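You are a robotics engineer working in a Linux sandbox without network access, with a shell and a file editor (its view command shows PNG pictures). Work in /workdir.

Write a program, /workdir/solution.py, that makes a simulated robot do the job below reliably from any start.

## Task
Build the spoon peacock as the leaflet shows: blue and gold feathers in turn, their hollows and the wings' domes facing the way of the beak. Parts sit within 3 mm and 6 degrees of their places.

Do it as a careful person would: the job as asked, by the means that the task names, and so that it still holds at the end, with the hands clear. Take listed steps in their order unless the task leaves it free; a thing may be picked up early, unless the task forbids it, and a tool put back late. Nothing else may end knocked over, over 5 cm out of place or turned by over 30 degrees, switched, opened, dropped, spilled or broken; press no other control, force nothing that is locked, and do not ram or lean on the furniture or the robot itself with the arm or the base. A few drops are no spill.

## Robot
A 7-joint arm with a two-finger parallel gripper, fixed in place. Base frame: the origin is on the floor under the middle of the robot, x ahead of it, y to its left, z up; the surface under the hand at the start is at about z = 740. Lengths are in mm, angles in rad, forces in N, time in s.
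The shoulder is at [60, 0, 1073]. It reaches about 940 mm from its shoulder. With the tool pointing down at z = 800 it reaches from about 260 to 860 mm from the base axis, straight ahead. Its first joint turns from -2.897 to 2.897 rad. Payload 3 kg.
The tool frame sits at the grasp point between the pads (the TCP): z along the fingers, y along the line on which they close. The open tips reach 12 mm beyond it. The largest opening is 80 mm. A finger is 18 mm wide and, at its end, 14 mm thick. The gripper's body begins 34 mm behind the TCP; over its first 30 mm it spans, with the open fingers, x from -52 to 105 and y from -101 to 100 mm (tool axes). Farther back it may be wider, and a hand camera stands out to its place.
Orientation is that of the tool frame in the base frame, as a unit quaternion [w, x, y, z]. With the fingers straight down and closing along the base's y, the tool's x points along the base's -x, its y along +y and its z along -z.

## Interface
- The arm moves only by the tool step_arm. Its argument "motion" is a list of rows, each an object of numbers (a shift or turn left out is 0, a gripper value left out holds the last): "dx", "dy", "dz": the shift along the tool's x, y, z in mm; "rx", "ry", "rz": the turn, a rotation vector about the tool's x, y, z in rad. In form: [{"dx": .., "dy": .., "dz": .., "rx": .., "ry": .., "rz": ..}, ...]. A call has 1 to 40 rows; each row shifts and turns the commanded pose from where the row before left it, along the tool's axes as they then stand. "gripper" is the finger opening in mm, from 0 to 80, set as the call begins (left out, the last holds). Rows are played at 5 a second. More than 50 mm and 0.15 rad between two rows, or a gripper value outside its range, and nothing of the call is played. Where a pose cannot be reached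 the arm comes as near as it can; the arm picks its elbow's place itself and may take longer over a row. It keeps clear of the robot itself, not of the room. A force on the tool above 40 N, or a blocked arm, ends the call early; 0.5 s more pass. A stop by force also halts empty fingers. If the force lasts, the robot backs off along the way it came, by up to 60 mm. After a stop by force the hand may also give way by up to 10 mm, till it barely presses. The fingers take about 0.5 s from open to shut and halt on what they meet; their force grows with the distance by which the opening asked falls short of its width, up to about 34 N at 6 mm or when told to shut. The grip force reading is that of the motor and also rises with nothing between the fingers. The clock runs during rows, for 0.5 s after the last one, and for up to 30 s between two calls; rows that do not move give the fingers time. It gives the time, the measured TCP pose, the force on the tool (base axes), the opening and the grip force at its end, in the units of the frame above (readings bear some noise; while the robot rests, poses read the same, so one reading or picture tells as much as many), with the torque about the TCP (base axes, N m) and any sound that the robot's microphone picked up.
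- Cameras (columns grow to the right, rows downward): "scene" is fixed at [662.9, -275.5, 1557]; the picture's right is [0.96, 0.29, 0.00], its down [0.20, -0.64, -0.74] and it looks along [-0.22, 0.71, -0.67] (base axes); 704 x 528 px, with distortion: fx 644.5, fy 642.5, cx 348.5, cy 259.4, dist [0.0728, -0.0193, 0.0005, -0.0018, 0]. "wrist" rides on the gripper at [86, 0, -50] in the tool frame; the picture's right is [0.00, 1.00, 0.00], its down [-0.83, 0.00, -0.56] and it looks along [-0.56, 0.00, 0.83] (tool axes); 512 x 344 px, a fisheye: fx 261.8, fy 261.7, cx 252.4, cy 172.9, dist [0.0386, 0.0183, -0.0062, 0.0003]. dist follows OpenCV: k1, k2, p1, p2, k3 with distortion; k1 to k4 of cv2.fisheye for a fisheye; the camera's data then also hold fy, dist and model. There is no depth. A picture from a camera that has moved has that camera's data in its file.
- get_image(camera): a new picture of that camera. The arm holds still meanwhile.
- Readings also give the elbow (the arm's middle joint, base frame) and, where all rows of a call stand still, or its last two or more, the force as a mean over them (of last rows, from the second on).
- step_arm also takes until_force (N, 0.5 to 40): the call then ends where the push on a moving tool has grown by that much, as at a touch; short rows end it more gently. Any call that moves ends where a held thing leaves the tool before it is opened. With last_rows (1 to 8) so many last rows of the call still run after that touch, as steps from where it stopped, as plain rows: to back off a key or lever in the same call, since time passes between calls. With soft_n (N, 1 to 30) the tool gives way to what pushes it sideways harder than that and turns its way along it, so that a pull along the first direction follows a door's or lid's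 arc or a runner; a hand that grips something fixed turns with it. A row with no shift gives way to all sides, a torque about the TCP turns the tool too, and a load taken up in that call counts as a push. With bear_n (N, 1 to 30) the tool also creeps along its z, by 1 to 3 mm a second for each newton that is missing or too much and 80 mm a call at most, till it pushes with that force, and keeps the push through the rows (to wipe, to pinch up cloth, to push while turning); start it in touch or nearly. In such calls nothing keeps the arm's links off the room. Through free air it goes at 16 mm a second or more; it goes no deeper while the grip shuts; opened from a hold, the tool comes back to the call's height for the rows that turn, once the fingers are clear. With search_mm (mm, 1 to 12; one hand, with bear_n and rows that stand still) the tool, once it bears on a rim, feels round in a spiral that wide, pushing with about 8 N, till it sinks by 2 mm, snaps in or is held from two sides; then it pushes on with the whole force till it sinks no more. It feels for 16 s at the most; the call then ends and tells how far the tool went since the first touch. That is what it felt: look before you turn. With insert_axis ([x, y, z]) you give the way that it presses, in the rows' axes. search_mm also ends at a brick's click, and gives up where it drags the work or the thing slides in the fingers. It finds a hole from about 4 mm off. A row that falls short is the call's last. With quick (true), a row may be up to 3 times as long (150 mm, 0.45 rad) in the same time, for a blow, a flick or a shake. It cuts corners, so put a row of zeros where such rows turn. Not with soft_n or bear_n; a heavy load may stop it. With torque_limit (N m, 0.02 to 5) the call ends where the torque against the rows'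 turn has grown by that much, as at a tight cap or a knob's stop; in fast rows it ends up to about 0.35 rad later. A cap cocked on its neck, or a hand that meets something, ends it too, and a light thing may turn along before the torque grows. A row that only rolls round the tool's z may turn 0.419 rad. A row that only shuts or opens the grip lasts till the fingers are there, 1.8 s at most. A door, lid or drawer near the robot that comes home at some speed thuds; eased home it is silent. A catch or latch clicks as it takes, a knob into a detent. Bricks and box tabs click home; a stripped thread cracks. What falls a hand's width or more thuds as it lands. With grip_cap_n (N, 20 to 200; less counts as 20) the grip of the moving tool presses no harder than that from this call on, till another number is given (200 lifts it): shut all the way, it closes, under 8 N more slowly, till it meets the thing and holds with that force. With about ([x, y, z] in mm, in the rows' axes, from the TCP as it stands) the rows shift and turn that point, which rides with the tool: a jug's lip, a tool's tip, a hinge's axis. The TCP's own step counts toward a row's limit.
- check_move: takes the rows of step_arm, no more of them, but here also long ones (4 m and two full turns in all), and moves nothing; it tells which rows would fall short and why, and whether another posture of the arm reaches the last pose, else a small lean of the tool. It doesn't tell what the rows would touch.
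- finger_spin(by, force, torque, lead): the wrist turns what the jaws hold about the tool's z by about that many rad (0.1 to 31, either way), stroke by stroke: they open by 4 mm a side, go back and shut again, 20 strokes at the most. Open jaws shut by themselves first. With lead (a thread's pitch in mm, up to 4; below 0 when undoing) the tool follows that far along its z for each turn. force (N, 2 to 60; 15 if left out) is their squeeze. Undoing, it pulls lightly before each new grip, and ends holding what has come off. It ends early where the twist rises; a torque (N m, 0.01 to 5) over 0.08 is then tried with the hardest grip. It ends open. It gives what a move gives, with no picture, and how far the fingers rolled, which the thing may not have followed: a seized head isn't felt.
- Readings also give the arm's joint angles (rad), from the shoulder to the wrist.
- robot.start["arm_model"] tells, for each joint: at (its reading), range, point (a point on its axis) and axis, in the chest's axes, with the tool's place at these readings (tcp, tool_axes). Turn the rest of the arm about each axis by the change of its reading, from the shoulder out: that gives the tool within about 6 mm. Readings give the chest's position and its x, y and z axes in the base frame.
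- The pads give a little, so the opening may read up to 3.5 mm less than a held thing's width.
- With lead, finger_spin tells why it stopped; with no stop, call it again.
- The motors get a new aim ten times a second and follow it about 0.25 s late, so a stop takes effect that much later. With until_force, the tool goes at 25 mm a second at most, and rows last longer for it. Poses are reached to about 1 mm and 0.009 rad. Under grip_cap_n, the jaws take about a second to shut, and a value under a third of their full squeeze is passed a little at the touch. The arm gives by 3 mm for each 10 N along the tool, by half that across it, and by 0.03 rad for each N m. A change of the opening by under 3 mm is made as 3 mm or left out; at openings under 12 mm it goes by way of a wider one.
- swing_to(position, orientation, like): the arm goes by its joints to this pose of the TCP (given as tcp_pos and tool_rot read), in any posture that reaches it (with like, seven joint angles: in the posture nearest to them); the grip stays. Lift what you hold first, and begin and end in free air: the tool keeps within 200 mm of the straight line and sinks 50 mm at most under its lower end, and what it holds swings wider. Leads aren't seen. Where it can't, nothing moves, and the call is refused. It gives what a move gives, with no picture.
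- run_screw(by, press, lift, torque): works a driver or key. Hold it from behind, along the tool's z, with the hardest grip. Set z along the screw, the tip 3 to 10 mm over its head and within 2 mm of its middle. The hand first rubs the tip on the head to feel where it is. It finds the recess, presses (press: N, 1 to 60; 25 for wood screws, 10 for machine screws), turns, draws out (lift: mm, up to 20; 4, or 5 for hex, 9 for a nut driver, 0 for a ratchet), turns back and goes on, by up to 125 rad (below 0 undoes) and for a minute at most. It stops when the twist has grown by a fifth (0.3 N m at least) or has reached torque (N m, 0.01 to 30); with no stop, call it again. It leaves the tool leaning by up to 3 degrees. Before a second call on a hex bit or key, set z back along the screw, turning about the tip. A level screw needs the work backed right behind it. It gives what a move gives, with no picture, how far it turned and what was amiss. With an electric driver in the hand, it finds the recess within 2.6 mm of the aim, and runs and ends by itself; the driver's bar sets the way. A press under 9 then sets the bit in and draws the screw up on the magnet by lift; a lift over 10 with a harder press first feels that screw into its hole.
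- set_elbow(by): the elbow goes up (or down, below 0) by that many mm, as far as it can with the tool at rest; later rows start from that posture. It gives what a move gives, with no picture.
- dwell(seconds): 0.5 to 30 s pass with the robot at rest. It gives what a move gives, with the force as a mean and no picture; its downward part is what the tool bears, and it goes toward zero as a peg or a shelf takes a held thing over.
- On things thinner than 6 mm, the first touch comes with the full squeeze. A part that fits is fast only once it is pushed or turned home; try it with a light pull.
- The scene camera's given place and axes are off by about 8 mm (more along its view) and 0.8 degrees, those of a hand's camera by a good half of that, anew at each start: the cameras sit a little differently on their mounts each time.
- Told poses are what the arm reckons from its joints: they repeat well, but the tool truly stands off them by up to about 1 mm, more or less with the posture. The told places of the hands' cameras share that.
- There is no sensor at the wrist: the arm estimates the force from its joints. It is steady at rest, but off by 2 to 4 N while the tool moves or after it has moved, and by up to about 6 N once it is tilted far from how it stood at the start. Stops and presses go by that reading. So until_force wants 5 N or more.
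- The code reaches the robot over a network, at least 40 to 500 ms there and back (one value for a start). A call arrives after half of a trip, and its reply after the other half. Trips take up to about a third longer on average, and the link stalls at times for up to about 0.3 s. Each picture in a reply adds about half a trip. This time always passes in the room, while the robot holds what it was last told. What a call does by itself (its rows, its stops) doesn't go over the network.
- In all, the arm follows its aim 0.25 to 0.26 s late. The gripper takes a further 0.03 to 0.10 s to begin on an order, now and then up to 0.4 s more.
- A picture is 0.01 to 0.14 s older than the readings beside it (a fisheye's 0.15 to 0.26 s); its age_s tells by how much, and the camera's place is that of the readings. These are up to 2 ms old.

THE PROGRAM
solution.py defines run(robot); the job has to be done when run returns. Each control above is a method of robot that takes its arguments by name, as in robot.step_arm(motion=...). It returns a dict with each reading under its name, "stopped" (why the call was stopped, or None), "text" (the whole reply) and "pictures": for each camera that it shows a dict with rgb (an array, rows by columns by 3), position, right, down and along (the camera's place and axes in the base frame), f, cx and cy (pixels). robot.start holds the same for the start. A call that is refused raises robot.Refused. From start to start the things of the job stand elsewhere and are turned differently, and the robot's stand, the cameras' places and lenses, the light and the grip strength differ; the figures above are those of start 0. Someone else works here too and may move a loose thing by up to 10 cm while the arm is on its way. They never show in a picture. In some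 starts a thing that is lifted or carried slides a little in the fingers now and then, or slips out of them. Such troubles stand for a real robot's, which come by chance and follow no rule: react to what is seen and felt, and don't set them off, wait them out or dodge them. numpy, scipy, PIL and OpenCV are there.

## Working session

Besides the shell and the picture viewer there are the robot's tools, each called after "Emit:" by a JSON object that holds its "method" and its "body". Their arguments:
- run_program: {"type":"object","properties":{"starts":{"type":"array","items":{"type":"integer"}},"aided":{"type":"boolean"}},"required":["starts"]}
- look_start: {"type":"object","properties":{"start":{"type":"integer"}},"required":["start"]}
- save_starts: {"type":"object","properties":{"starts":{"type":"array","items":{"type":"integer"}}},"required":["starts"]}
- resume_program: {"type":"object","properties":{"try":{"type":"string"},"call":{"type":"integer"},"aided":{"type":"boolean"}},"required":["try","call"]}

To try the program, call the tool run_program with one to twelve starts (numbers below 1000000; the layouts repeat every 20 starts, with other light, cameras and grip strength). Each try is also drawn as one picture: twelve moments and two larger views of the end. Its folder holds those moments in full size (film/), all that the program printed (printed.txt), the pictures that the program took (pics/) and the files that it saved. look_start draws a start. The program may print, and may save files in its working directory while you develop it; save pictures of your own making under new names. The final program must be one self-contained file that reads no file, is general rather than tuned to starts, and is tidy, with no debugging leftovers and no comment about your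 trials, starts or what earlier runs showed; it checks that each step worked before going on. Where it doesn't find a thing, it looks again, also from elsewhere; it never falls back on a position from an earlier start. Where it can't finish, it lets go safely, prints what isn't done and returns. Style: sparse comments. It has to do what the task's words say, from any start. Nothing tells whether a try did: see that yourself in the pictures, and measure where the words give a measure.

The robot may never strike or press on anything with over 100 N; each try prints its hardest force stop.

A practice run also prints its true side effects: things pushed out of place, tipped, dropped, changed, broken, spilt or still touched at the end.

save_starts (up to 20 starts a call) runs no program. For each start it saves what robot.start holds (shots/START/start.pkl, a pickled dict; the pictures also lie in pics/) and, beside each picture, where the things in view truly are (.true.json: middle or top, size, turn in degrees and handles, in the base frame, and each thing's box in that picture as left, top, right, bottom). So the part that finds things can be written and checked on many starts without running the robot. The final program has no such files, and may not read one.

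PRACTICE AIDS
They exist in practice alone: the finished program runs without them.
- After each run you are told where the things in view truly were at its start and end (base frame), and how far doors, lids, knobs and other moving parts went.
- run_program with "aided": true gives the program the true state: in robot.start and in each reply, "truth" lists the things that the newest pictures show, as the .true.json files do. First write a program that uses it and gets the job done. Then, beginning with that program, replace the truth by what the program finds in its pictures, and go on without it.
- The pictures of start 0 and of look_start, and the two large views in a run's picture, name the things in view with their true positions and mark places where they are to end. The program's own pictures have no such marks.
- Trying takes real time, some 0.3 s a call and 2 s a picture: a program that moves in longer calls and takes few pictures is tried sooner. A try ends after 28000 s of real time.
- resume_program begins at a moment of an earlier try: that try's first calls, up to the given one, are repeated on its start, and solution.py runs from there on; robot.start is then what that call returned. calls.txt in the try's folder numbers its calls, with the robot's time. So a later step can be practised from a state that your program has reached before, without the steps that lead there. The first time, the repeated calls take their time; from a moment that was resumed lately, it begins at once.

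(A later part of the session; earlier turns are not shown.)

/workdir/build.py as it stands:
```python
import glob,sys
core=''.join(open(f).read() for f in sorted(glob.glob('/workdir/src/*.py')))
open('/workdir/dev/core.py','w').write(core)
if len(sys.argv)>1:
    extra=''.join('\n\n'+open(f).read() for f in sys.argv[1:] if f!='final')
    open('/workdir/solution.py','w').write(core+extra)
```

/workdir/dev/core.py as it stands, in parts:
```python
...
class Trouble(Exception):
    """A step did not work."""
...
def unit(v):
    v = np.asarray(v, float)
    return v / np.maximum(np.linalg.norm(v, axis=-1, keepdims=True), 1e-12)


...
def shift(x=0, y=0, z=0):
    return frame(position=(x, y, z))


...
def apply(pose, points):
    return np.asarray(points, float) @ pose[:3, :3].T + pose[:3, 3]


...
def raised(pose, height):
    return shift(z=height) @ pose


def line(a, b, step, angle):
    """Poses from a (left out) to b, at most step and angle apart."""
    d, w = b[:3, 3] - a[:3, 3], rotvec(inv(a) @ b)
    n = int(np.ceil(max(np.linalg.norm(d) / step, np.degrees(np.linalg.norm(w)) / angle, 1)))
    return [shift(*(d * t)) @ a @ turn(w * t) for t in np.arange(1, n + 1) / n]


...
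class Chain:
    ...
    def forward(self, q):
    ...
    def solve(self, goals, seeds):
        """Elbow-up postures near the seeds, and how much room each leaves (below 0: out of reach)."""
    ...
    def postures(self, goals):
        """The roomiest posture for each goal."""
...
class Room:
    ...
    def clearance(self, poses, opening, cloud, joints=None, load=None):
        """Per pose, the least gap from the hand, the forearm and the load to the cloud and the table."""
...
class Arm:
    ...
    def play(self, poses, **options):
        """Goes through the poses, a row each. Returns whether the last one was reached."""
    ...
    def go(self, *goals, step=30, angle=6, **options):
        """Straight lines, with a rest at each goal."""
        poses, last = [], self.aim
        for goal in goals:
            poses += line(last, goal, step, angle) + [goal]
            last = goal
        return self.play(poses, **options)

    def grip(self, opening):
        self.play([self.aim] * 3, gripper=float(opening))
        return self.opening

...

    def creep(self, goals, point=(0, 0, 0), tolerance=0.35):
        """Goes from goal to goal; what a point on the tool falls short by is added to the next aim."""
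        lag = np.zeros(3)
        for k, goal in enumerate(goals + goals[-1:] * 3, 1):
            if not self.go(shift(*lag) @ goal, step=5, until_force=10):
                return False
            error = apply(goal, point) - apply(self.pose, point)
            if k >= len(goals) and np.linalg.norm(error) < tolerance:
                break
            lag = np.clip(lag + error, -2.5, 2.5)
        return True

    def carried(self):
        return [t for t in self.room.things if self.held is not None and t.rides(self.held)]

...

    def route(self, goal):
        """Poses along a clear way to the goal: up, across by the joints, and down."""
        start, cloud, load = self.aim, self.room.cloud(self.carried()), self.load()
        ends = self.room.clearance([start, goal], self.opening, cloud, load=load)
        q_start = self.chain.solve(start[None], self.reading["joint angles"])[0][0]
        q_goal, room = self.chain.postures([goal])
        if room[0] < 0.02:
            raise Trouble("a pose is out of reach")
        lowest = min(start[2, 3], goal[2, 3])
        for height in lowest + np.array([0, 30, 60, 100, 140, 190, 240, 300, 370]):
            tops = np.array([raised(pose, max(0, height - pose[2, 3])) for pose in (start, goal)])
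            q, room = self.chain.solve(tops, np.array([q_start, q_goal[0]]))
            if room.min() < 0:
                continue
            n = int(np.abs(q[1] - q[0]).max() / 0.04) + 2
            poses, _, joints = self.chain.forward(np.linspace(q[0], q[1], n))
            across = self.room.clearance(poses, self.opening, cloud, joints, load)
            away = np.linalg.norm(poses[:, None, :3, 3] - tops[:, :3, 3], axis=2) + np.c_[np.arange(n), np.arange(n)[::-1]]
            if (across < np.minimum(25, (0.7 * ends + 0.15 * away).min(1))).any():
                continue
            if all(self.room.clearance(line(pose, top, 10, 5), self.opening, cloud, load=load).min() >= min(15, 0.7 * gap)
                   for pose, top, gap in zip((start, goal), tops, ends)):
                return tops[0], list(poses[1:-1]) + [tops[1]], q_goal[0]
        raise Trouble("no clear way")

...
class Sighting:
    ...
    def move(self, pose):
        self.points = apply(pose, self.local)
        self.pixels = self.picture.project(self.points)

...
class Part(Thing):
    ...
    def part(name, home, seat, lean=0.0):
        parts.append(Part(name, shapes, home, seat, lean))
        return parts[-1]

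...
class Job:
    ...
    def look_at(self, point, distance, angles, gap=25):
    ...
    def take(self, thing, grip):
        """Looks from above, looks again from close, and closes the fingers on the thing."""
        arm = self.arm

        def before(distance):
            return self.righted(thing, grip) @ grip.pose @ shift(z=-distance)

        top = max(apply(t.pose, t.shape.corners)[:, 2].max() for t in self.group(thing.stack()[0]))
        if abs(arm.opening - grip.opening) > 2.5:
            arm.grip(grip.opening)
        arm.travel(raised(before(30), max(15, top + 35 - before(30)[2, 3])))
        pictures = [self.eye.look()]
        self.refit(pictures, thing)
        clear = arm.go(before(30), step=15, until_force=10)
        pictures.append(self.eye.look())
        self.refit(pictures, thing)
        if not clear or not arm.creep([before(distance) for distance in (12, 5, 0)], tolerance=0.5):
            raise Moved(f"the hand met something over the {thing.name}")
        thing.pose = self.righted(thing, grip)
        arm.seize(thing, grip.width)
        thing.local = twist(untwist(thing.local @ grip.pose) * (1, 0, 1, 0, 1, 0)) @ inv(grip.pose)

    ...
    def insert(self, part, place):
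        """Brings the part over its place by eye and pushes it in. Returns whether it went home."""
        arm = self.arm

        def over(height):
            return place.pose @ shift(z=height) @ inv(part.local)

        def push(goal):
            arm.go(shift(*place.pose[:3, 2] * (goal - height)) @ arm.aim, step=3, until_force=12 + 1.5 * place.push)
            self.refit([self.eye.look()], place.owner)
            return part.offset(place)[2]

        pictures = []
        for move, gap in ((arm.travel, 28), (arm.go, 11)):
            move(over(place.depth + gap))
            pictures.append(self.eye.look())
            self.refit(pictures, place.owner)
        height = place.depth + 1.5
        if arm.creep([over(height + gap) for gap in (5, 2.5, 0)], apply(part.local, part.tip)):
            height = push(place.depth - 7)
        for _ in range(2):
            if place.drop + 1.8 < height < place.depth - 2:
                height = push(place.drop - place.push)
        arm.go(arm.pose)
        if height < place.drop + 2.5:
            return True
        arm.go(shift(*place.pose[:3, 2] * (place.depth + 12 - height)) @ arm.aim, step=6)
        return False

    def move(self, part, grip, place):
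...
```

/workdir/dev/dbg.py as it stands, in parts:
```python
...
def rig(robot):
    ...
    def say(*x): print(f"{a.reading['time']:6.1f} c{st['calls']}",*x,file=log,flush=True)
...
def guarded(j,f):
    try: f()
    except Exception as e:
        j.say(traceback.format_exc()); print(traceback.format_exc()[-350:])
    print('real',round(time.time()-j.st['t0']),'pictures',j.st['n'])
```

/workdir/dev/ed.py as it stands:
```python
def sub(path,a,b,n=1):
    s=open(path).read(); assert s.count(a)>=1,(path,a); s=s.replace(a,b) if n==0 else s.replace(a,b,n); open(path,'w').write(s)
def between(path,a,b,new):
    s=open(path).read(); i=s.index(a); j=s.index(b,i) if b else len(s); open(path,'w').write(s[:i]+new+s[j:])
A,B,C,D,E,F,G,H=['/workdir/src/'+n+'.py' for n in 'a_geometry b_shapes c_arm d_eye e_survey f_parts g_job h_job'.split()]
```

Emit:
{"method": "run_program", "body": {"starts": [31,42,45], "aided": true}}

```text
start 31: the program ran to its end; ended at 341 s after 230 calls; force stops 0; side effects: peacock feather is still touched; picture: runs/020_start31/film.png
truly, at the start (base frame, mm): peacock plinth middle [484.0, 347.0, 780.0], turned -139.0 degrees; tail fan middle [635.0, 140.0, 803.0], turned -45.0 degrees; blue feather middle [337.0, 624.0, 812.0], turned -67.0 degrees; gold feather middle [273.0, 570.0, 812.0], turned -67.0 degrees; blue feather middle [356.0, 578.0, 812.0], turned -67.0 degrees; gold feather middle [293.0, 524.0, 812.0], turned -67.0 degrees; blue feather middle [376.0, 532.0, 812.0], turned -67.0 degrees; gold feather middle [312.0, 478.0, 812.0], turned -67.0 degrees; blue feather middle [396.0, 486.0, 812.0], turned -67.0 degrees; leg tube middle [571.0, 112.0, 777.0], turned -45.0 degrees; leg tube middle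 [606.0, 76.0, 777.0], turned -45.0 degrees; peacock body middle [543.0, 204.0, 795.0], turned -45.0 degrees; wing middle [447.0, 123.0, 785.0], turned -45.0 degrees; wing middle [486.0, 84.0, 785.0], turned -45.0 degrees; peacock neck middle [682.0, 23.0, 747.0], turned 177.0 degrees; crest middle [524.0, 51.0, 769.0], turned -45.0 degrees
truly, at the end (base frame, mm): peacock plinth middle [486.0, 348.0, 780.0], turned -62.0 degrees; tail fan middle [520.0, 366.0, 821.0], turned -62.0 degrees; blue feather middle [337.0, 624.0, 812.0], turned -67.0 degrees; gold feather middle [493.0, 423.0, 889.0], turned -62.0 degrees; blue feather middle [356.0, 578.0, 812.0], turned -67.0 degrees; gold feather middle [525.0, 368.0, 910.0], turned -62.0 degrees; blue feather middle [376.0, 532.0, 812.0], turned -67.0 degrees; gold feather middle [551.0, 311.0, 888.0], turned -62.0 degrees; blue feather middle [633.0, 495.0, 968.0], turned -144.0 degrees; leg tube middle [571.0, 112.0, 777.0], turned -45.0 degrees; leg tube middle [606.0, 76.0, 777.0], turned -45.0 degrees; peacock body middle [543.0, 204.0, 795.0], turned -45.0 degrees; wing middle [446.0, 123.0, 785.0], turned -45.0 degrees; wing middle [485.0, 84.0, 785.0], turned -45.0 degrees; peacock neck middle [682.0, 23.0, 747.0], turned 177.0 degrees; crest middle [524.0, 52.0, 769.0], turned -45.0 degrees

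  File "solution.py", line 1253, in insert
    move(over(place.depth + gap))
    ~~~~^^^^^^^^^^^^^^^^^^^^^^^^^
  File "solution.py", line 462, in travel
    top, across, posture = self.route(goal)
                           ~~~~~~~~~~^^^^^^
  File "solution.py", line 459, in route
    raise Trouble("no clear way")
<run_path>.Trouble: no clear way

real 286 pictures 75

start 42: the program ran to its end; ended at 174 s after 93 calls; force stops 0; side effects: none; picture: runs/020_start42/film.png
truly, at the start (base frame, mm): peacock plinth middle [586.0, 64.0, 780.0], turned -98.0 degrees; tail fan middle [568.0, -289.0, 803.0], turned -104.0 degrees; blue feather middle [661.0, 331.0, 812.0], turned -105.0 degrees; gold feather middle [577.0, 327.0, 812.0], turned -105.0 degrees; blue feather middle [648.0, 283.0, 812.0], turned -105.0 degrees; gold feather middle [564.0, 279.0, 812.0], turned -105.0 degrees; blue feather middle [636.0, 235.0, 812.0], turned -105.0 degrees; gold feather middle [552.0, 231.0, 812.0], turned -105.0 degrees; blue feather middle [623.0, 186.0, 812.0], turned -105.0 degrees; leg tube middle [511.0, -248.0, 777.0], turned -104.0 degrees; leg tube middle [499.0, -297.0, 777.0], turned -104.0 degrees; peacock body middle [576.0, -177.0, 795.0], turned -104.0 degrees; wing middle [457.0, -136.0, 785.0], turned -104.0 degrees; wing middle [443.0, -190.0, 785.0], turned -104.0 degrees; peacock neck middle [353.0, 14.0, 747.0], turned -83.0 degrees; crest middle [435.0, -239.0, 769.0], turned -104.0 degrees
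truly, at the end (base frame, mm): peacock plinth middle [587.0, 64.0, 780.0], turned -98.0 degrees; tail fan middle [625.0, 59.0, 821.0], turned -99.0 degrees; blue feather middle [661.0, 331.0, 812.0], turned -105.0 degrees; gold feather middle [577.0, 327.0, 812.0], turned -105.0 degrees; blue feather middle [648.0, 283.0, 812.0], turned -105.0 degrees; gold feather middle [564.0, 279.0, 812.0], turned -105.0 degrees; blue feather middle [635.0, 235.0, 812.0], turned -105.0 degrees; gold feather middle [659.0, 116.0, 771.0], turned -102.0 degrees; blue feather middle [623.0, 186.0, 812.0], turned -105.0 degrees; leg tube middle [511.0, -248.0, 777.0], turned -105.0 degrees; leg tube middle [498.0, -297.0, 777.0], turned -105.0 degrees; peacock body middle [575.0, -177.0, 795.0], turned -105.0 degrees; wing middle [457.0, -136.0, 785.0], turned -105.0 degrees; wing middle [443.0, -189.0, 785.0], turned -105.0 degrees; peacock neck middle [353.0, 14.0, 747.0], turned -83.0 degrees; crest middle [435.0, -239.0, 769.0], turned -105.0 degrees
 File "solution.py", line 1223, in inspect
    arm.travel(pose)
    ~~~~~~~~~~^^^^^^
  File "solution.py", line 471, in travel
    if not self.play(poses, **options):
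           ~~~~~~~~~^^^^^^^^^^^^^^^^^^
  File "solution.py", line 388, in play
    raise Slipped(f"the {self.held.name} slipped out")
<run_path>.Slipped: the gold feather slipped out

real 133 pictures 34

start 45: the program ran to its end; ended at 341 s after 226 calls; force stops 0; side effects: peacock feather is still touched; picture: runs/020_start45/film.png
truly, at the start (base frame, mm): peacock plinth middle [583.0, -132.0, 780.0], turned 140.0 degrees; tail fan middle [587.0, -429.0, 803.0], turned -69.0 degrees; blue feather middle [517.0, 216.0, 812.0], turned -65.0 degrees; gold feather middle [455.0, 160.0, 812.0], turned -65.0 degrees; blue feather middle [538.0, 171.0, 812.0], turned -65.0 degrees; gold feather middle [476.0, 115.0, 812.0], turned -65.0 degrees; blue feather middle [559.0, 126.0, 812.0], turned -65.0 degrees; gold feather middle [497.0, 69.0, 812.0], turned -65.0 degrees; blue feather middle [580.0, 80.0, 812.0], turned -65.0 degrees; leg tube middle [518.0, -429.0, 777.0], turned -69.0 degrees; leg tube middle [535.0, -475.0, 777.0], turned -69.0 degrees; peacock body middle [529.0, -333.0, 795.0], turned -69.0 degrees; wing middle [409.0, -368.0, 785.0], turned -69.0 degrees; wing middle [428.0, -420.0, 785.0], turned -69.0 degrees; peacock neck middle [410.0, -222.0, 747.0], turned -60.0 degrees; crest middle [450.0, -465.0, 769.0], turned -69.0 degrees
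truly, at the end (base frame, mm): peacock plinth middle [584.0, -132.0, 780.0], turned -110.0 degrees; tail fan middle [620.0, -145.0, 821.0], turned -111.0 degrees; blue feather middle [515.0, 216.0, 812.0], turned -65.0 degrees; gold feather middle [644.0, -88.0, 889.0], turned -111.0 degrees; blue feather middle [537.0, 171.0, 812.0], turned -65.0 degrees; gold feather middle [623.0, -147.0, 910.0], turned -111.0 degrees; blue feather middle [558.0, 126.0, 812.0], turned -65.0 degrees; gold feather middle [600.0, -206.0, 888.0], turned -111.0 degrees; blue feather middle [748.0, -139.0, 967.0], turned 6.0 degrees; leg tube middle [517.0, -428.0, 777.0], turned -69.0 degrees; leg tube middle [535.0, -475.0, 777.0], turned -69.0 degrees; peacock body middle [529.0, -333.0, 795.0], turned -69.0 degrees; wing middle [408.0, -368.0, 785.0], turned -69.0 degrees; wing middle [428.0, -420.0, 785.0], turned -69.0 degrees; peacock neck middle [410.0, -222.0, 747.0], turned -60.0 degrees; crest middle [451.0, -464.0, 769.0], turned -69.0 degrees

  File "solution.py", line 1253, in insert
    move(over(place.depth + gap))
    ~~~~^^^^^^^^^^^^^^^^^^^^^^^^^
  File "solution.py", line 462, in travel
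    top, across, posture = self.route(goal)
                           ~~~~~~~~~~^^^^^^
  File "solution.py", line 459, in route
    raise Trouble("no clear way")
<run_path>.Trouble: no clear way

real 292 pictures 75
```

```bash
cd /workdir; sed -n '/plan fan/,/Traceback/p' runs/020_start31/log.txt | cut -c1-230; echo; sed -n '/plan gold/,/Traceback/p' runs/020_start42/log.txt | cut -c1-230
```

```text
 102.7 c56 plan fan
 102.7 c56    grip 0 to plinth [ 0. 38. 68.  0.  0.  0.]
 102.7 c56 take fan 
 107.3 c59    fit [21] block 0.87 [-0.   0.  -0.2  0.   0.  -0. ] fan 0.59 [-0.1  0.   0.1  0.2 -0.1  0. ]
 109.2 c61    fit [21, 22] block 0.87 [0. 0. 0. 0. 0. 0.] fan 0.63 [-0.2  0.   0.1  0.2 -0.1  0. ]
 116.2 c67    creep [-0.3  0.9 -1.3] [ 0.5 -0.6 -0.6] [-0.1  0.3  0.6] [-0.   0.2  0.5] [-0.   0.2 -0.5] [-0.4 -0.6 -0.5]
 117.6 c68    open 7.8 err [-0.3  0.  -0.5 -0.  -0.  -0. ] q [-0.   0.5  0.3  2.1 -0.2  0.6 -2. ] F [ 0.1  0.3 -0.3]
 120.3 c70    fit [23] block 0.87 [-0.2 -0.8  0.1 -0.  -0.  -0. ]
 120.3 c70 inspect fan
 127.9 c76    fit ['c'] fan 0.79 [-0.3 -0.2  0.3  0.1  0.2 -0.2]
 127.9 c76    fit ['c'] fan 0.79 [-0.4 -0.2  0.3  0.1  0.3 -0.2]
 127.9 c76    truth [-63.8 170.  184. ] off [0.6 0.3 0. ] tilt 15 vs 15.4 open 7.8 vs grip [-0.6  0.3 -0.8  0.1 -0.2  0.2]
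 127.9 c76 insert fan 
 132.9 c78    fit [27] plinth 0.72 [-0.1  0.2  0.1  0.  -0.   0. ]
 132.9 c78      at [ 0.7  0.4 55.2 -0.2  0.  -0.3] F [-2.   0.9 -2.7]
 134.1 c80    fit [27, 28] plinth 0.72 [ 0.2 -0.   0.4  0.  -0.  -0. ]
 140.3 c86    creep [ 0.5  0.2 -1.1] [-0.8  0.9  0. ] [ 0.1 -0.8 -0.2] [0.8 0.3 0. ] [-0.6 -0.1  0.4] [-0.2  0.6 -0.2]
 141.7 c88    fit [29] plinth 0.72 [-0.   0.3 -0.   0.   0.  -0.1]
 141.7 c88      at [-0.4  0.2 24.2 -0.2  0.1 -0.1] F [-0.8 -0.7  6. ]
 145.3 c90    fit [30] plinth 0.68 [ 0.1  0.6 -0.   0.   0.  -0.1]
 145.3 c90      at [-0.8  0.6  0.3  0.1  0.1 -0.1] F [  0.1 -11.3  32.3]
 146.4 c91    True [-0.8  0.4  0.3 -0.1  0.1 -0.1] q [ 0.4  0.5  0.3  2.1 -0.2  0.6 -1.2] F [-2.4  0.2  4.4]
 149.8 c93 study fan
 157.5 c97    fit [31, 32] plinth 0.71 [-0.2 -0.  -0.4 -0.   0.   0.1] fan 0.65 [-0.2  0.5  1.1 -0.1 -0.2 -0.2]
 157.5 c97    [-0.1  0.4  1.1 -0.1 -0.2 -0.2] truth [ 0.4 38.6 82. ] off [ 0.6  0.1 -0.1] tilt 0 vs 0.2
 157.5 c97 plan gold feather
 157.5 c97    grip 0 to fan [20.   0.  27.5  0.  36.   0. ]
 157.5 c97 take gold feather 
 159.9 c99    fit [33] rack 0.86 [ 1.5  1.6  0.   0.   0.  -0.2] gold feather 0.57 [ 0.  -0.  -0.  -0.  -0.2  0.1]
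 161.9 c101    fit [33, 34] rack 0.74 [ 0.1 -0.8 -0.1  0.   0.   0. ] gold feather 0.37 [ 0.   0.1 -0.   0.1 -0.3 -0.8]
 169.0 c107    creep [-0.1  0.4 -0.6] [-0.2 -0.  -0.4] [-0.2 -0.2  0.5] [ 0.3  0.8 -0.6] [-0.4 -0.   0.4] [ 0.6 -0.8  0.8]
 170.3 c108    open 6.2 err [ 0.5  0.   0.3 -0.  -0.2  0. ] q [ 0.7  0.3  0.3  2.3 -0.3  0.6 -0.7] F [0.7 0.7 0.1]
 172.5 c110    fit [35] rack 0.84 [-0. -1.  0.  0.  0. -0.]
 172.5 c110 inspect gold feather
 182.9 c116    fit ['c'] gold feather 0.77 [ 0.  -0.2 -0.  -0.  -0.1 -0.2]
 182.9 c116    fit ['c'] gold feather 0.76 [-0.2 -0.2 -0.6 -0.1 -0.5 -0. ]
 182.9 c116    truth [-53.  142.9 197.9] off [0.8 0.2 0.9] tilt 31 vs 30.4 open 6.2 vs grip [ 0.3  0.1  0.3 -0.  -0.1  0.2]
 182.9 c116 insert gold feather 
 188.5 c118    fit [39] plinth 0.74 [ 0.2  0.7  0.1  0.   0.  -0.2] fan 0.54 [ 0.1 -0.4 -0.1  0.4  0.1 -0.2]
 188.5 c118      at [ 0.2  1.2 46.3 -0.6 -0.1 -0.3] F [ 0.3 -0.8 -4.1]
 189.7 c120    fit [39, 40] plinth 0.76 [-0.1 -0.2  0.1  0.   0.   0.1] fan 0.53 [ 0.1 -0.4 -0.2  0.4  0.1 -0.2]
 195.8 c126    creep [-0.8  0.  -1.5] [ 0.   0.5 -0. ] [ 0.1 -0.3  0.5] [-0.8 -0.5 -0.6] [ 0.2  0.3 -0.1] [ 0.2  0.3 -0.1]
 197.2 c128    fit [41] plinth 0.75 [-0.2 -0.6  0.1  0.   0.  -0. ] fan 0.55 [ 0.1 -0.3 -0.1  0.1  0.1 -0.1]
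 197.2 c128      at [-0.6 -0.1 12.9  0.1  0.1  0.1] F [ 0.2  1.8 -2.7]
 199.2 c130    fit [42] plinth 0.76 [ 0.1  0.6  0.   0.   0.  -0.1] fan 0.53 [ 0.1 -0.3 -0.2  0.1  0.  -0.1]
 199.2 c130      at [-0.  -0.1 -0.2  0.2  0.2  0.1] F [-0.6  1.1 -2. ]
 200.4 c131    True [-0.1 -0.3 -1.1 -0.   0.5  0.1] q [-0.1  0.4  0.5  2.1  0.6  0.9 -2.1] F [-1.6  3.8 -1.7]
 203.4 c133 study gold feather
 212.5 c137    fit [43, 44] plinth 0.63 [-0.4 -0.7 -0.4 -0.  -0.   0.1] fan 0.56 [ 0.2 -0.2 -0.2  0.1  0.2 -0. ] gold feather 0.68 [-0.3 -0.1 -0.3 -0.4  3.6 -0.3]
 212.5 c137    [ 0.2 -0.  -0.3 -0.4  3.6 -0.3] truth [ 63.7  40.7 149. ] off [ 0.5 -0.4  0.8] tilt 40 vs 39.6
 212.5 c137 plan gold feather
 212.5 c137    grip 0 to fan [ 0.  0. 34.  0.  0.  0.]
 212.5 c137 take gold feather 
 215.6 c139    fit [45] rack 0.87 [-0.2 -0.1 -0.   0.  -0.  -0. ] gold feather 0.57 [ 0.1 -0.  -0.  -0.1 -0.5 -0.2]
 217.5 c141    fit [45, 46] rack 0.87 [ 0.3  0.1 -0.1  0.  -0.   0.1] gold feather 0.60 [ 0.1  0.1 -0.1 -0.1 -0.6 -0.3]
 221.7 c144    creep [-0.1  0.4 -0.7] [ 0.2 -0.2  0.1] [ 0.1 -0.2  0.4]
 223.1 c145    open 6.2 err [ 0.  -0.   0.4 -0.   0.3  0. ] q [ 0.6  0.5  0.6  2.1 -0.4  0.6 -0.5] F [1.  1.5 0.3]
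 225.1 c147    fit [47] rack 0.87 [-0.3  0.1 -0.1 -0.  -0.   0.1]
 225.1 c147 inspect gold feather
 235.8 c153    fit ['c'] gold feather 0.76 [-0.4 -0.2 -0.4 -0.   0.2  0. ]
 235.8 c153    fit ['c'] gold feather 0.76 [-0.8 -0.2 -0.9 -0.1  0.1  0.1]
 235.8 c153    truth [-53.  143.2 197.7] off [1.2 0.5 0.7] tilt 30 vs 29.9 open 6.2 vs grip [ 0.1  0.1  0.8 -0.   0.   0. ]
 235.8 c153 insert gold feather 
 241.1 c155    fit [51] plinth 0.73 [ 1.2  0.2  0.1  0.  -0.   0.2] fan 0.50 [ 0.  -0.2  0.   0.1  0.   0. ]
 241.1 c155      at [-0.8 -0.4 46.1 -0.2  0.2 -0.4] F [-0.9  1.8 -0.8]
 242.3 c157    fit [51, 52] plinth 0.72 [-0.1  0.2  0.3  0.  -0.  -0. ] fan 0.40 [-0.  -0.3  0.   0.  -0.  -0. ]
 248.5 c163    creep [ 0.6  0.4 -0.9] [ 0.  -0.8 -0.5] [-0.4  0.2  0.5] [-0.3  0.1 -0.9] [-0.4  0.   0.4] [1.  0.4 0.4]
 249.9 c165    fit [53] plinth 0.71 [ 0.  -0.   0.3 -0.  -0.  -0.1] fan 0.42 [-0.1 -0.1  0.  -0.  -0.   0. ]
 249.9 c165      at [-0.9  0.2 13.5 -0.   0.2  0.2] F [-2.1  0.7  1.1]
 251.8 c167    fit [54] plinth 0.72 [-0.1  0.1  0.2  0.  -0.  -0. ] fan 0.47 [ 0.1 -0.3 -0.   0.2  0.  -0. ]
 251.8 c167      at [-0.8  0.4 -1.6 -0.3  0.2  0.2] F [-0.5  1.7  0.8]
 253.0 c168    True [-0.4  0.6 -1.7 -0.3  0.1  0.1] q [ 0.1  0.3  0.6  2.1 -0.2  0.8 -1.2] F [1.1 1.1 2.9]
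 256.0 c170 study gold feather
 264.9 c174    fit [55, 56] plinth 0.66 [-0.3 -0.8 -0.4  0.   0.   0. ] fan 0.60 [ 0.1 -0.3 -0.2  0.2  0.1 -0. ] gold feather 0.66 [ 0.1 -0.4 -0.1 -3.7  0.4  0.9]
 264.9 c174    [ 0.1  0.1 -0.1 -3.7  0.4  0.9] truth [  0.7  44.7 170.5] off [ 0.2 -0.   0. ] tilt 3 vs 3.5
 264.9 c174 plan gold feather
 264.9 c174    grip 0 to fan [-20.    0.   27.5   0.  -36.    0. ]
 264.9 c174 take gold feather 
 269.1 c176    fit [57] rack 0.87 [ 0.5 -0.   0.1  0.  -0.  -0.1] gold feather 0.63 [ 0.   0.  -0.  -0.  -0.3 -0.2]
 271.1 c178    fit [57, 58] rack 0.88 [-0.2 -0.   0.1  0.  -0.   0. ] gold feather 0.68 [ 0.   0.  -0.1  0.  -0.2 -0.1]
 277.1 c183    creep [ 0.8  0.5 -0.6] [-0.6  0.2 -0.2] [0.5 0.1 0.1] [-0.2 -0.3  0.3] [-0.2 -0.3  0.2]
 278.4 c184    open 6.2 err [-0.2  0.   0.2 -0.   0.4  0. ] q [ 0.6  0.6  0.6  2.  -0.5  0.7 -0.4] F [ 1.1  0.5 -1.6]
 280.4 c186    fit [59] rack 0.86 [ 0.1  0.   0.1  0.  -0.   0.1]
 280.4 c186 inspect gold feather
 290.3 c192    fit ['c'] gold feather 0.77 [-0.2 -0.2 -0.1  0.   0.   0.4]
 290.3 c192    fit ['c'] gold feather 0.78 [-0.5 -0.2 -0.6 -0.  -0.2  0.5]
 290.3 c192    truth [-61.2 201.1 228.1] off [0.4 0.3 0.8] tilt 2 vs 1.5 open 6.2 vs grip [-0.4  0.2  0.3  0.   0.3 -0.4]
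 290.3 c192 insert gold feather 
 295.9 c194    fit [63] plinth 0.71 [-0.6  0.7  0.1  0.   0.  -0.2] fan 0.41 [ 0.1 -0.2  0.   0.   0.  -0. ]
 295.9 c194      at [-1.  -0.8 46.7 -0.   0.1  0. ] F [1.1 2.6 2.6]
 297.1 c196    fit [63, 64] plinth 0.74 [-0.2  0.1  0.2 -0.   0.   0.2] fan 0.42 [ 0.1 -0.3  0.  -0.   0.  -0. ]
 303.3 c202    creep [ 0.7  0.2 -0.5] [ 0.1 -0.1  0.2] [ 0.3  0.1 -0.3] [ 0.3  0.1 -0.3] [-0.6  0.1  0.6] [ 0.3 -0.  -0.4]
 304.7 c204    fit [65] plinth 0.75 [-0.  -0.3  0.2  0.   0.  -0.1] fan 0.51 [ 0.1 -0.4  0.   0.2  0.  -0. ]
 304.7 c204      at [-0.3  0.1 12.5 -0.2  0.1  0.2] F [1.6 0.8 2.9]
 306.6 c206    fit [66] plinth 0.73 [0.3 0.1 0.  0.  0.  0.2] fan 0.51 [ 0.1 -0.4  0.   0.3  0.  -0.1]
 306.6 c206      at [-0.7  0.  -1.1 -0.4  0.   0.2] F [0.5 2.5 2.2]
 307.8 c207    True [-1.  -0.2 -1.6 -0.4 -0.2  0.2] q [ 0.6  0.5  0.4  1.7 -0.8  1.3 -0.7] F [2.1 1.7 3. ]
 310.6 c209 study gold feather
 320.5 c213    fit [67, 68] plinth 0.68 [ 0.4 -0.3 -0.5  0.   0.  -0.1] fan 0.63 [ 0.  -0.3 -0.1  0.3 -0.   0.1] gold feather 0.64 [ 0.5  0.   0.2 -0.8 -3.2  0.2]
 320.5 c213    [ 0.   0.1  0.2 -0.8 -3.2  0.2] truth [-63.1  41.8 149.5] off [0.1 0.2 0.2] tilt 39 vs 39.4
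 320.5 c213 plan blue feather
 320.5 c213    grip 0 to fan [27.5  0.  20.   0.  54.   0. ]
 320.5 c213 take blue feather 
 323.9 c215    fit [69] rack 0.86 [ 0.2  0.5  0.1 -0.  -0.  -0.1] blue feather 0.70 [ 0.1  0.2 -0.   0.  -0.4 -0.3]
 325.9 c217    fit [69, 70] rack 0.86 [-0.2 -0.1  0.   0.  -0.   0.1] blue feather 0.70 [ 0.1  0.3 -0.1  0.1 -0.4 -0.4]
 330.9 c221    creep [ 0.5 -0.1 -0.3] [ 0.1 -0.1 -0.5] [-0.8  0.7 -0.4] [ 0.1 -0.2 -0.1]
 332.3 c222    open 6.2 err [ 0.1  0.  -0.1 -0.  -0.  -0. ] q [ 0.6  0.5  0.4  2.1 -0.3  0.6 -0.8] F [-0.6  1.6  0.4]
 334.2 c224    fit [71] rack 0.88 [-0.2 -0.3 -0.2  0.   0.   0. ]
 334.2 c224 inspect blue feather
 341.1 c230    fit ['c'] blue feather 0.77 [-0.6 -0.2 -0.4  0.   0.2  0.1]
 341.1 c230    fit ['c'] blue feather 0.79 [-1.1 -0.2 -1.3 -0.  -0.2  0.3]
 341.1 c230    truth [-61.2 199.5 228. ] off [0.4 1.1 1.2] tilt 2 vs 1.8 open 6.2 vs grip [ 0.   0.2  0.2  0.  -0.3 -0.1]
 341.1 c230 insert blue feather 
 341.1 c230 Traceback (most recent call last):

 152.3 c80 plan gold feather
 152.3 c80    grip 0 to fan [20.   0.  27.5  0.  36.   0. ]
 152.3 c80 take gold feather 
 155.2 c82    fit [31] rack 0.86 [-0.9 -0.1 -0.2 -0.   0.   0.1] gold feather 0.63 [-0.   0.3 -0.   0.3  0.3 -2.1]
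 157.8 c84    fit [31, 32] rack 0.87 [ 0.2  0.  -0.1 -0.   0.  -0.1] gold feather 0.62 [ 0.   0.4 -0.   0.3  0.1 -1.5]
 165.5 c89    creep [1.  0.3 0.6] [-0.1  0.2 -0.6] [0.1 0.4 0.6] [-0.5 -0.8 -0.4] [ 0.   0.1 -0.4]
 167.1 c90    open 6.3 err [ 0.1  0.   0.1 -0.   0.3  0. ] q [ 0.2  0.3  0.2  2.3 -0.2  0.5 -0.8] F [ 1.9 -0.1  1.4]
 169.6 c92    fit [33] rack 0.86 [ 0.3 -0.1  0.1  0.   0.  -0.1]
 169.6 c92 inspect gold feather
 169.6 c93    ! stopped in row 12: the held thing left the tool; the commanded pose is now the measured one ['heard: thud'] F [1.5, 2.2, 0.3] open 0.0
 173.5 c93 Traceback (most recent call last):
```

View /workdir/runs/020_start42/film.png

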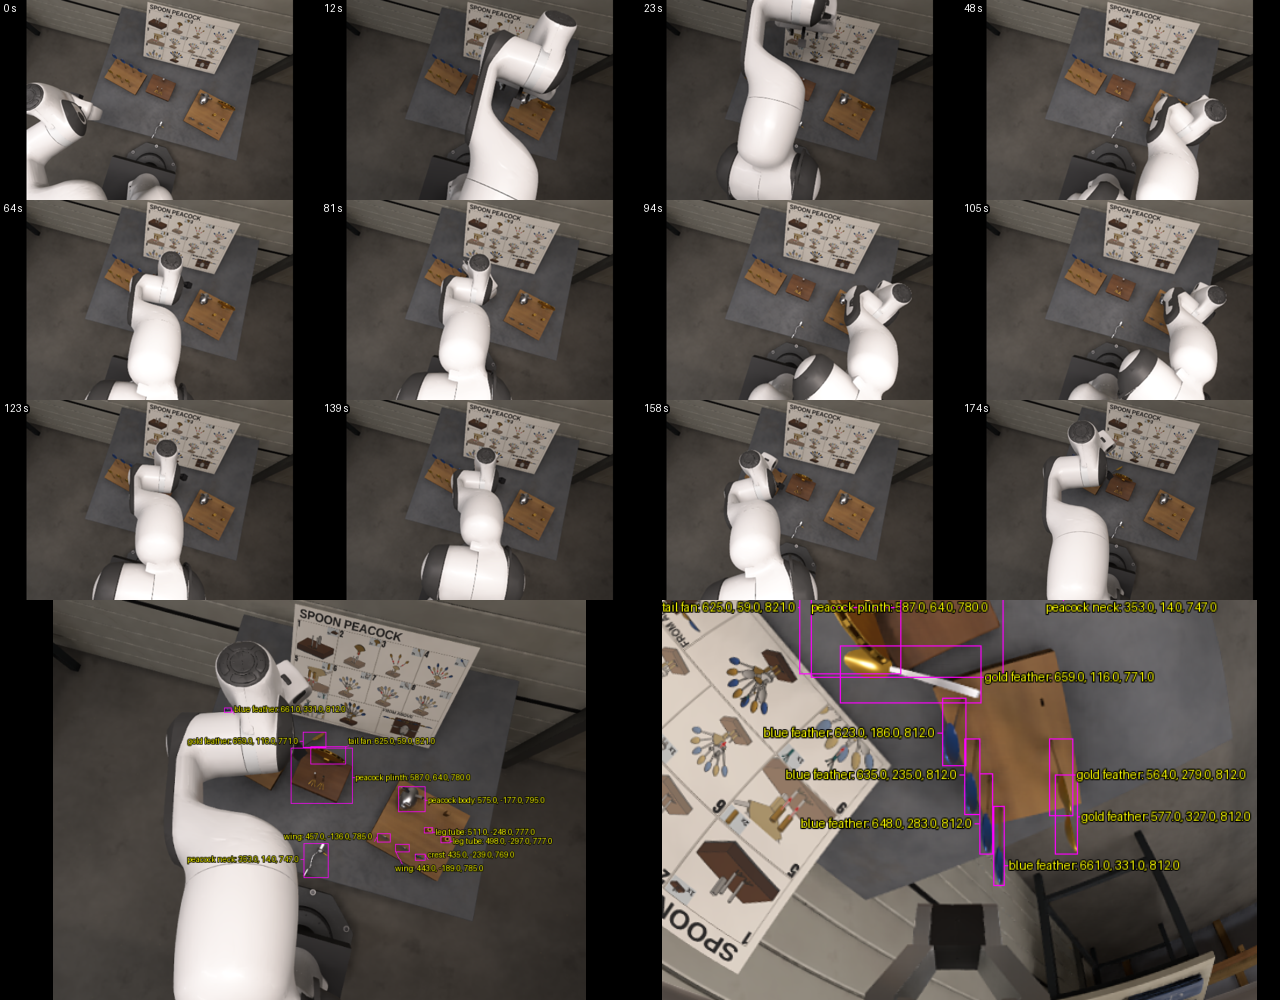

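```bash
cd /workdir
PYTHONPATH=dev python - <<'E'
from ed import *
between(C,'    def creep(','    def carried','''    def creep(self, goals, point=(0, 0, 0), tolerance=0.45):
        """Goes from goal to goal, and corrects the aim until a point on the tool is on their line."""
        lag, way = np.zeros(3), unit((goals[-1] - goals[0])[:3, 3])
        for k, goal in enumerate(goals + goals[-1:] * 4, 1):
            if not self.go(shift(*lag) @ goal, step=5, until_force=10):
                return False
            error = apply(goal, point) - apply(self.pose, point)
            if k >= len(goals) and np.linalg.norm(error - 0.6 * way * (way @ error)) < tolerance:
                break
            lag = np.clip(lag + 0.5 * error, -2.5, 2.5)
        return True

''')
between(C,'    def route(',None,'''    def way_out(self, pose, cloud, load):
        """A pose at or beside this one from which the tool can go straight up."""
        least = min(15, 0.7 * self.room.clearance([pose], self.opening, cloud, load=load)[0])
        for step in ((0, 0, 0), (0, 0, -40), (0, 35, 0), (0, -35, 0), (35, 0, 0), (-35, 0, 0), (0, 0, -100)):
            via = pose @ shift(*step)
            way = line(pose, via, 8, 5) + line(via, raised(via, 200), 10, 5)
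            if (self.room.clearance(way, self.opening, cloud, load=load).min() >= least
                    and self.chain.postures([via, raised(via, 60)])[1].min() > 0.05):
                return via
        return pose

    def route(self, goal):
        """Stretches of a clear way to the goal: out, up, across by the joints, down and in."""
        cloud, load = self.room.cloud(self.carried()), self.load()
        ends = [self.way_out(pose, cloud, load) for pose in (self.aim, goal)]
        gaps = self.room.clearance(ends, self.opening, cloud, load=load)
        q_goal, room = self.chain.postures([goal])
        if room[0] < 0.02:
            raise Trouble("a pose is out of reach")
        seeds = self.chain.solve(np.array(ends), np.array([self.reading["joint angles"], q_goal[0]]))[0]
        for height in min(pose[2, 3] for pose in ends) + np.array([0, 30, 60, 100, 140, 190, 240, 300, 370]):
            tops = np.array([raised(pose, max(0, height - pose[2, 3])) for pose in ends])
            q, room = self.chain.solve(tops, seeds)
            if room.min() < 0:
                continue
            n = int(np.abs(q[1] - q[0]).max() / 0.04) + 2
            poses, _, joints = self.chain.forward(np.linspace(q[0], q[1], n))
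            across = self.room.clearance(poses, self.opening, cloud, joints, load)
            away = np.linalg.norm(poses[:, None, :3, 3] - tops[:, :3, 3], axis=2) + np.c_[np.arange(n), np.arange(n)[::-1]]
            if (across < np.minimum(25, (0.7 * gaps + 0.15 * away).min(1))).any():
                continue
            if all(self.room.clearance(line(pose, top, 10, 5), self.opening, cloud, load=load).min() >= min(15, 0.6 * gap)
                   for pose, top, gap in zip(ends, tops, gaps)):
                return [[ends[0]], [tops[0]], list(poses[1:-1]) + [tops[1]], [ends[1]], [goal]]
        raise Trouble("no clear way")

    def travel(self, goal):
        step, angle = (45, 8) if self.held is None else (32, 6)
        poses, last = [], self.aim
        for stretch in self.route(goal):
            if np.allclose(last, stretch[-1]):
                continue
            for pose, after in zip(stretch, stretch[1:] + [None]):
                if after is None or len(line(last, after, step, angle)) > 1:
                    poses += line(last, pose, step, angle)
                    last = pose
            poses.append(last)
        if not self.play(poses):
            raise Trouble("the arm was stopped on its way")
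''')
sub(H,"(12, 5, 0)], tolerance=0.5)","(10, 0)], tolerance=0.7)")
sub(H,"for gap in (5, 2.5, 0)]","for gap in (4, 0)]")
E
cat > dev/run1.py <<'E'
def run(robot):
    j=rig(robot); a=j.arm; move=j.move
    def move2(part,grip,place):
        try: move(part,grip,place)
        except Slipped as e:
            j.say('SLIP',part.name,'at',a.pose[:3,3],traceback.format_exc().count('inspect'),traceback.format_exc().count('insert'))
            a.held=None; j.room.things.remove(part); part.parent=None; part.place=part.seat; part.lost=True; at=a.pose[:3,3]*(1,1,0)+(0,0,745)
            a.grip(20); robot.dwell(seconds=2)
            j.look_at(at,330,((-50,0),(0,-25),(60,0)))
            j.say('   lies',[x for x in j.st['truth'] if part.name in x['name']])
            if part.kind in ('fan','body','neck'): raise
    j.move=move2
    guarded(j,j.build)
E
python build.py dev/dbg.py dev/run1.py
```

```text
(no output)
```

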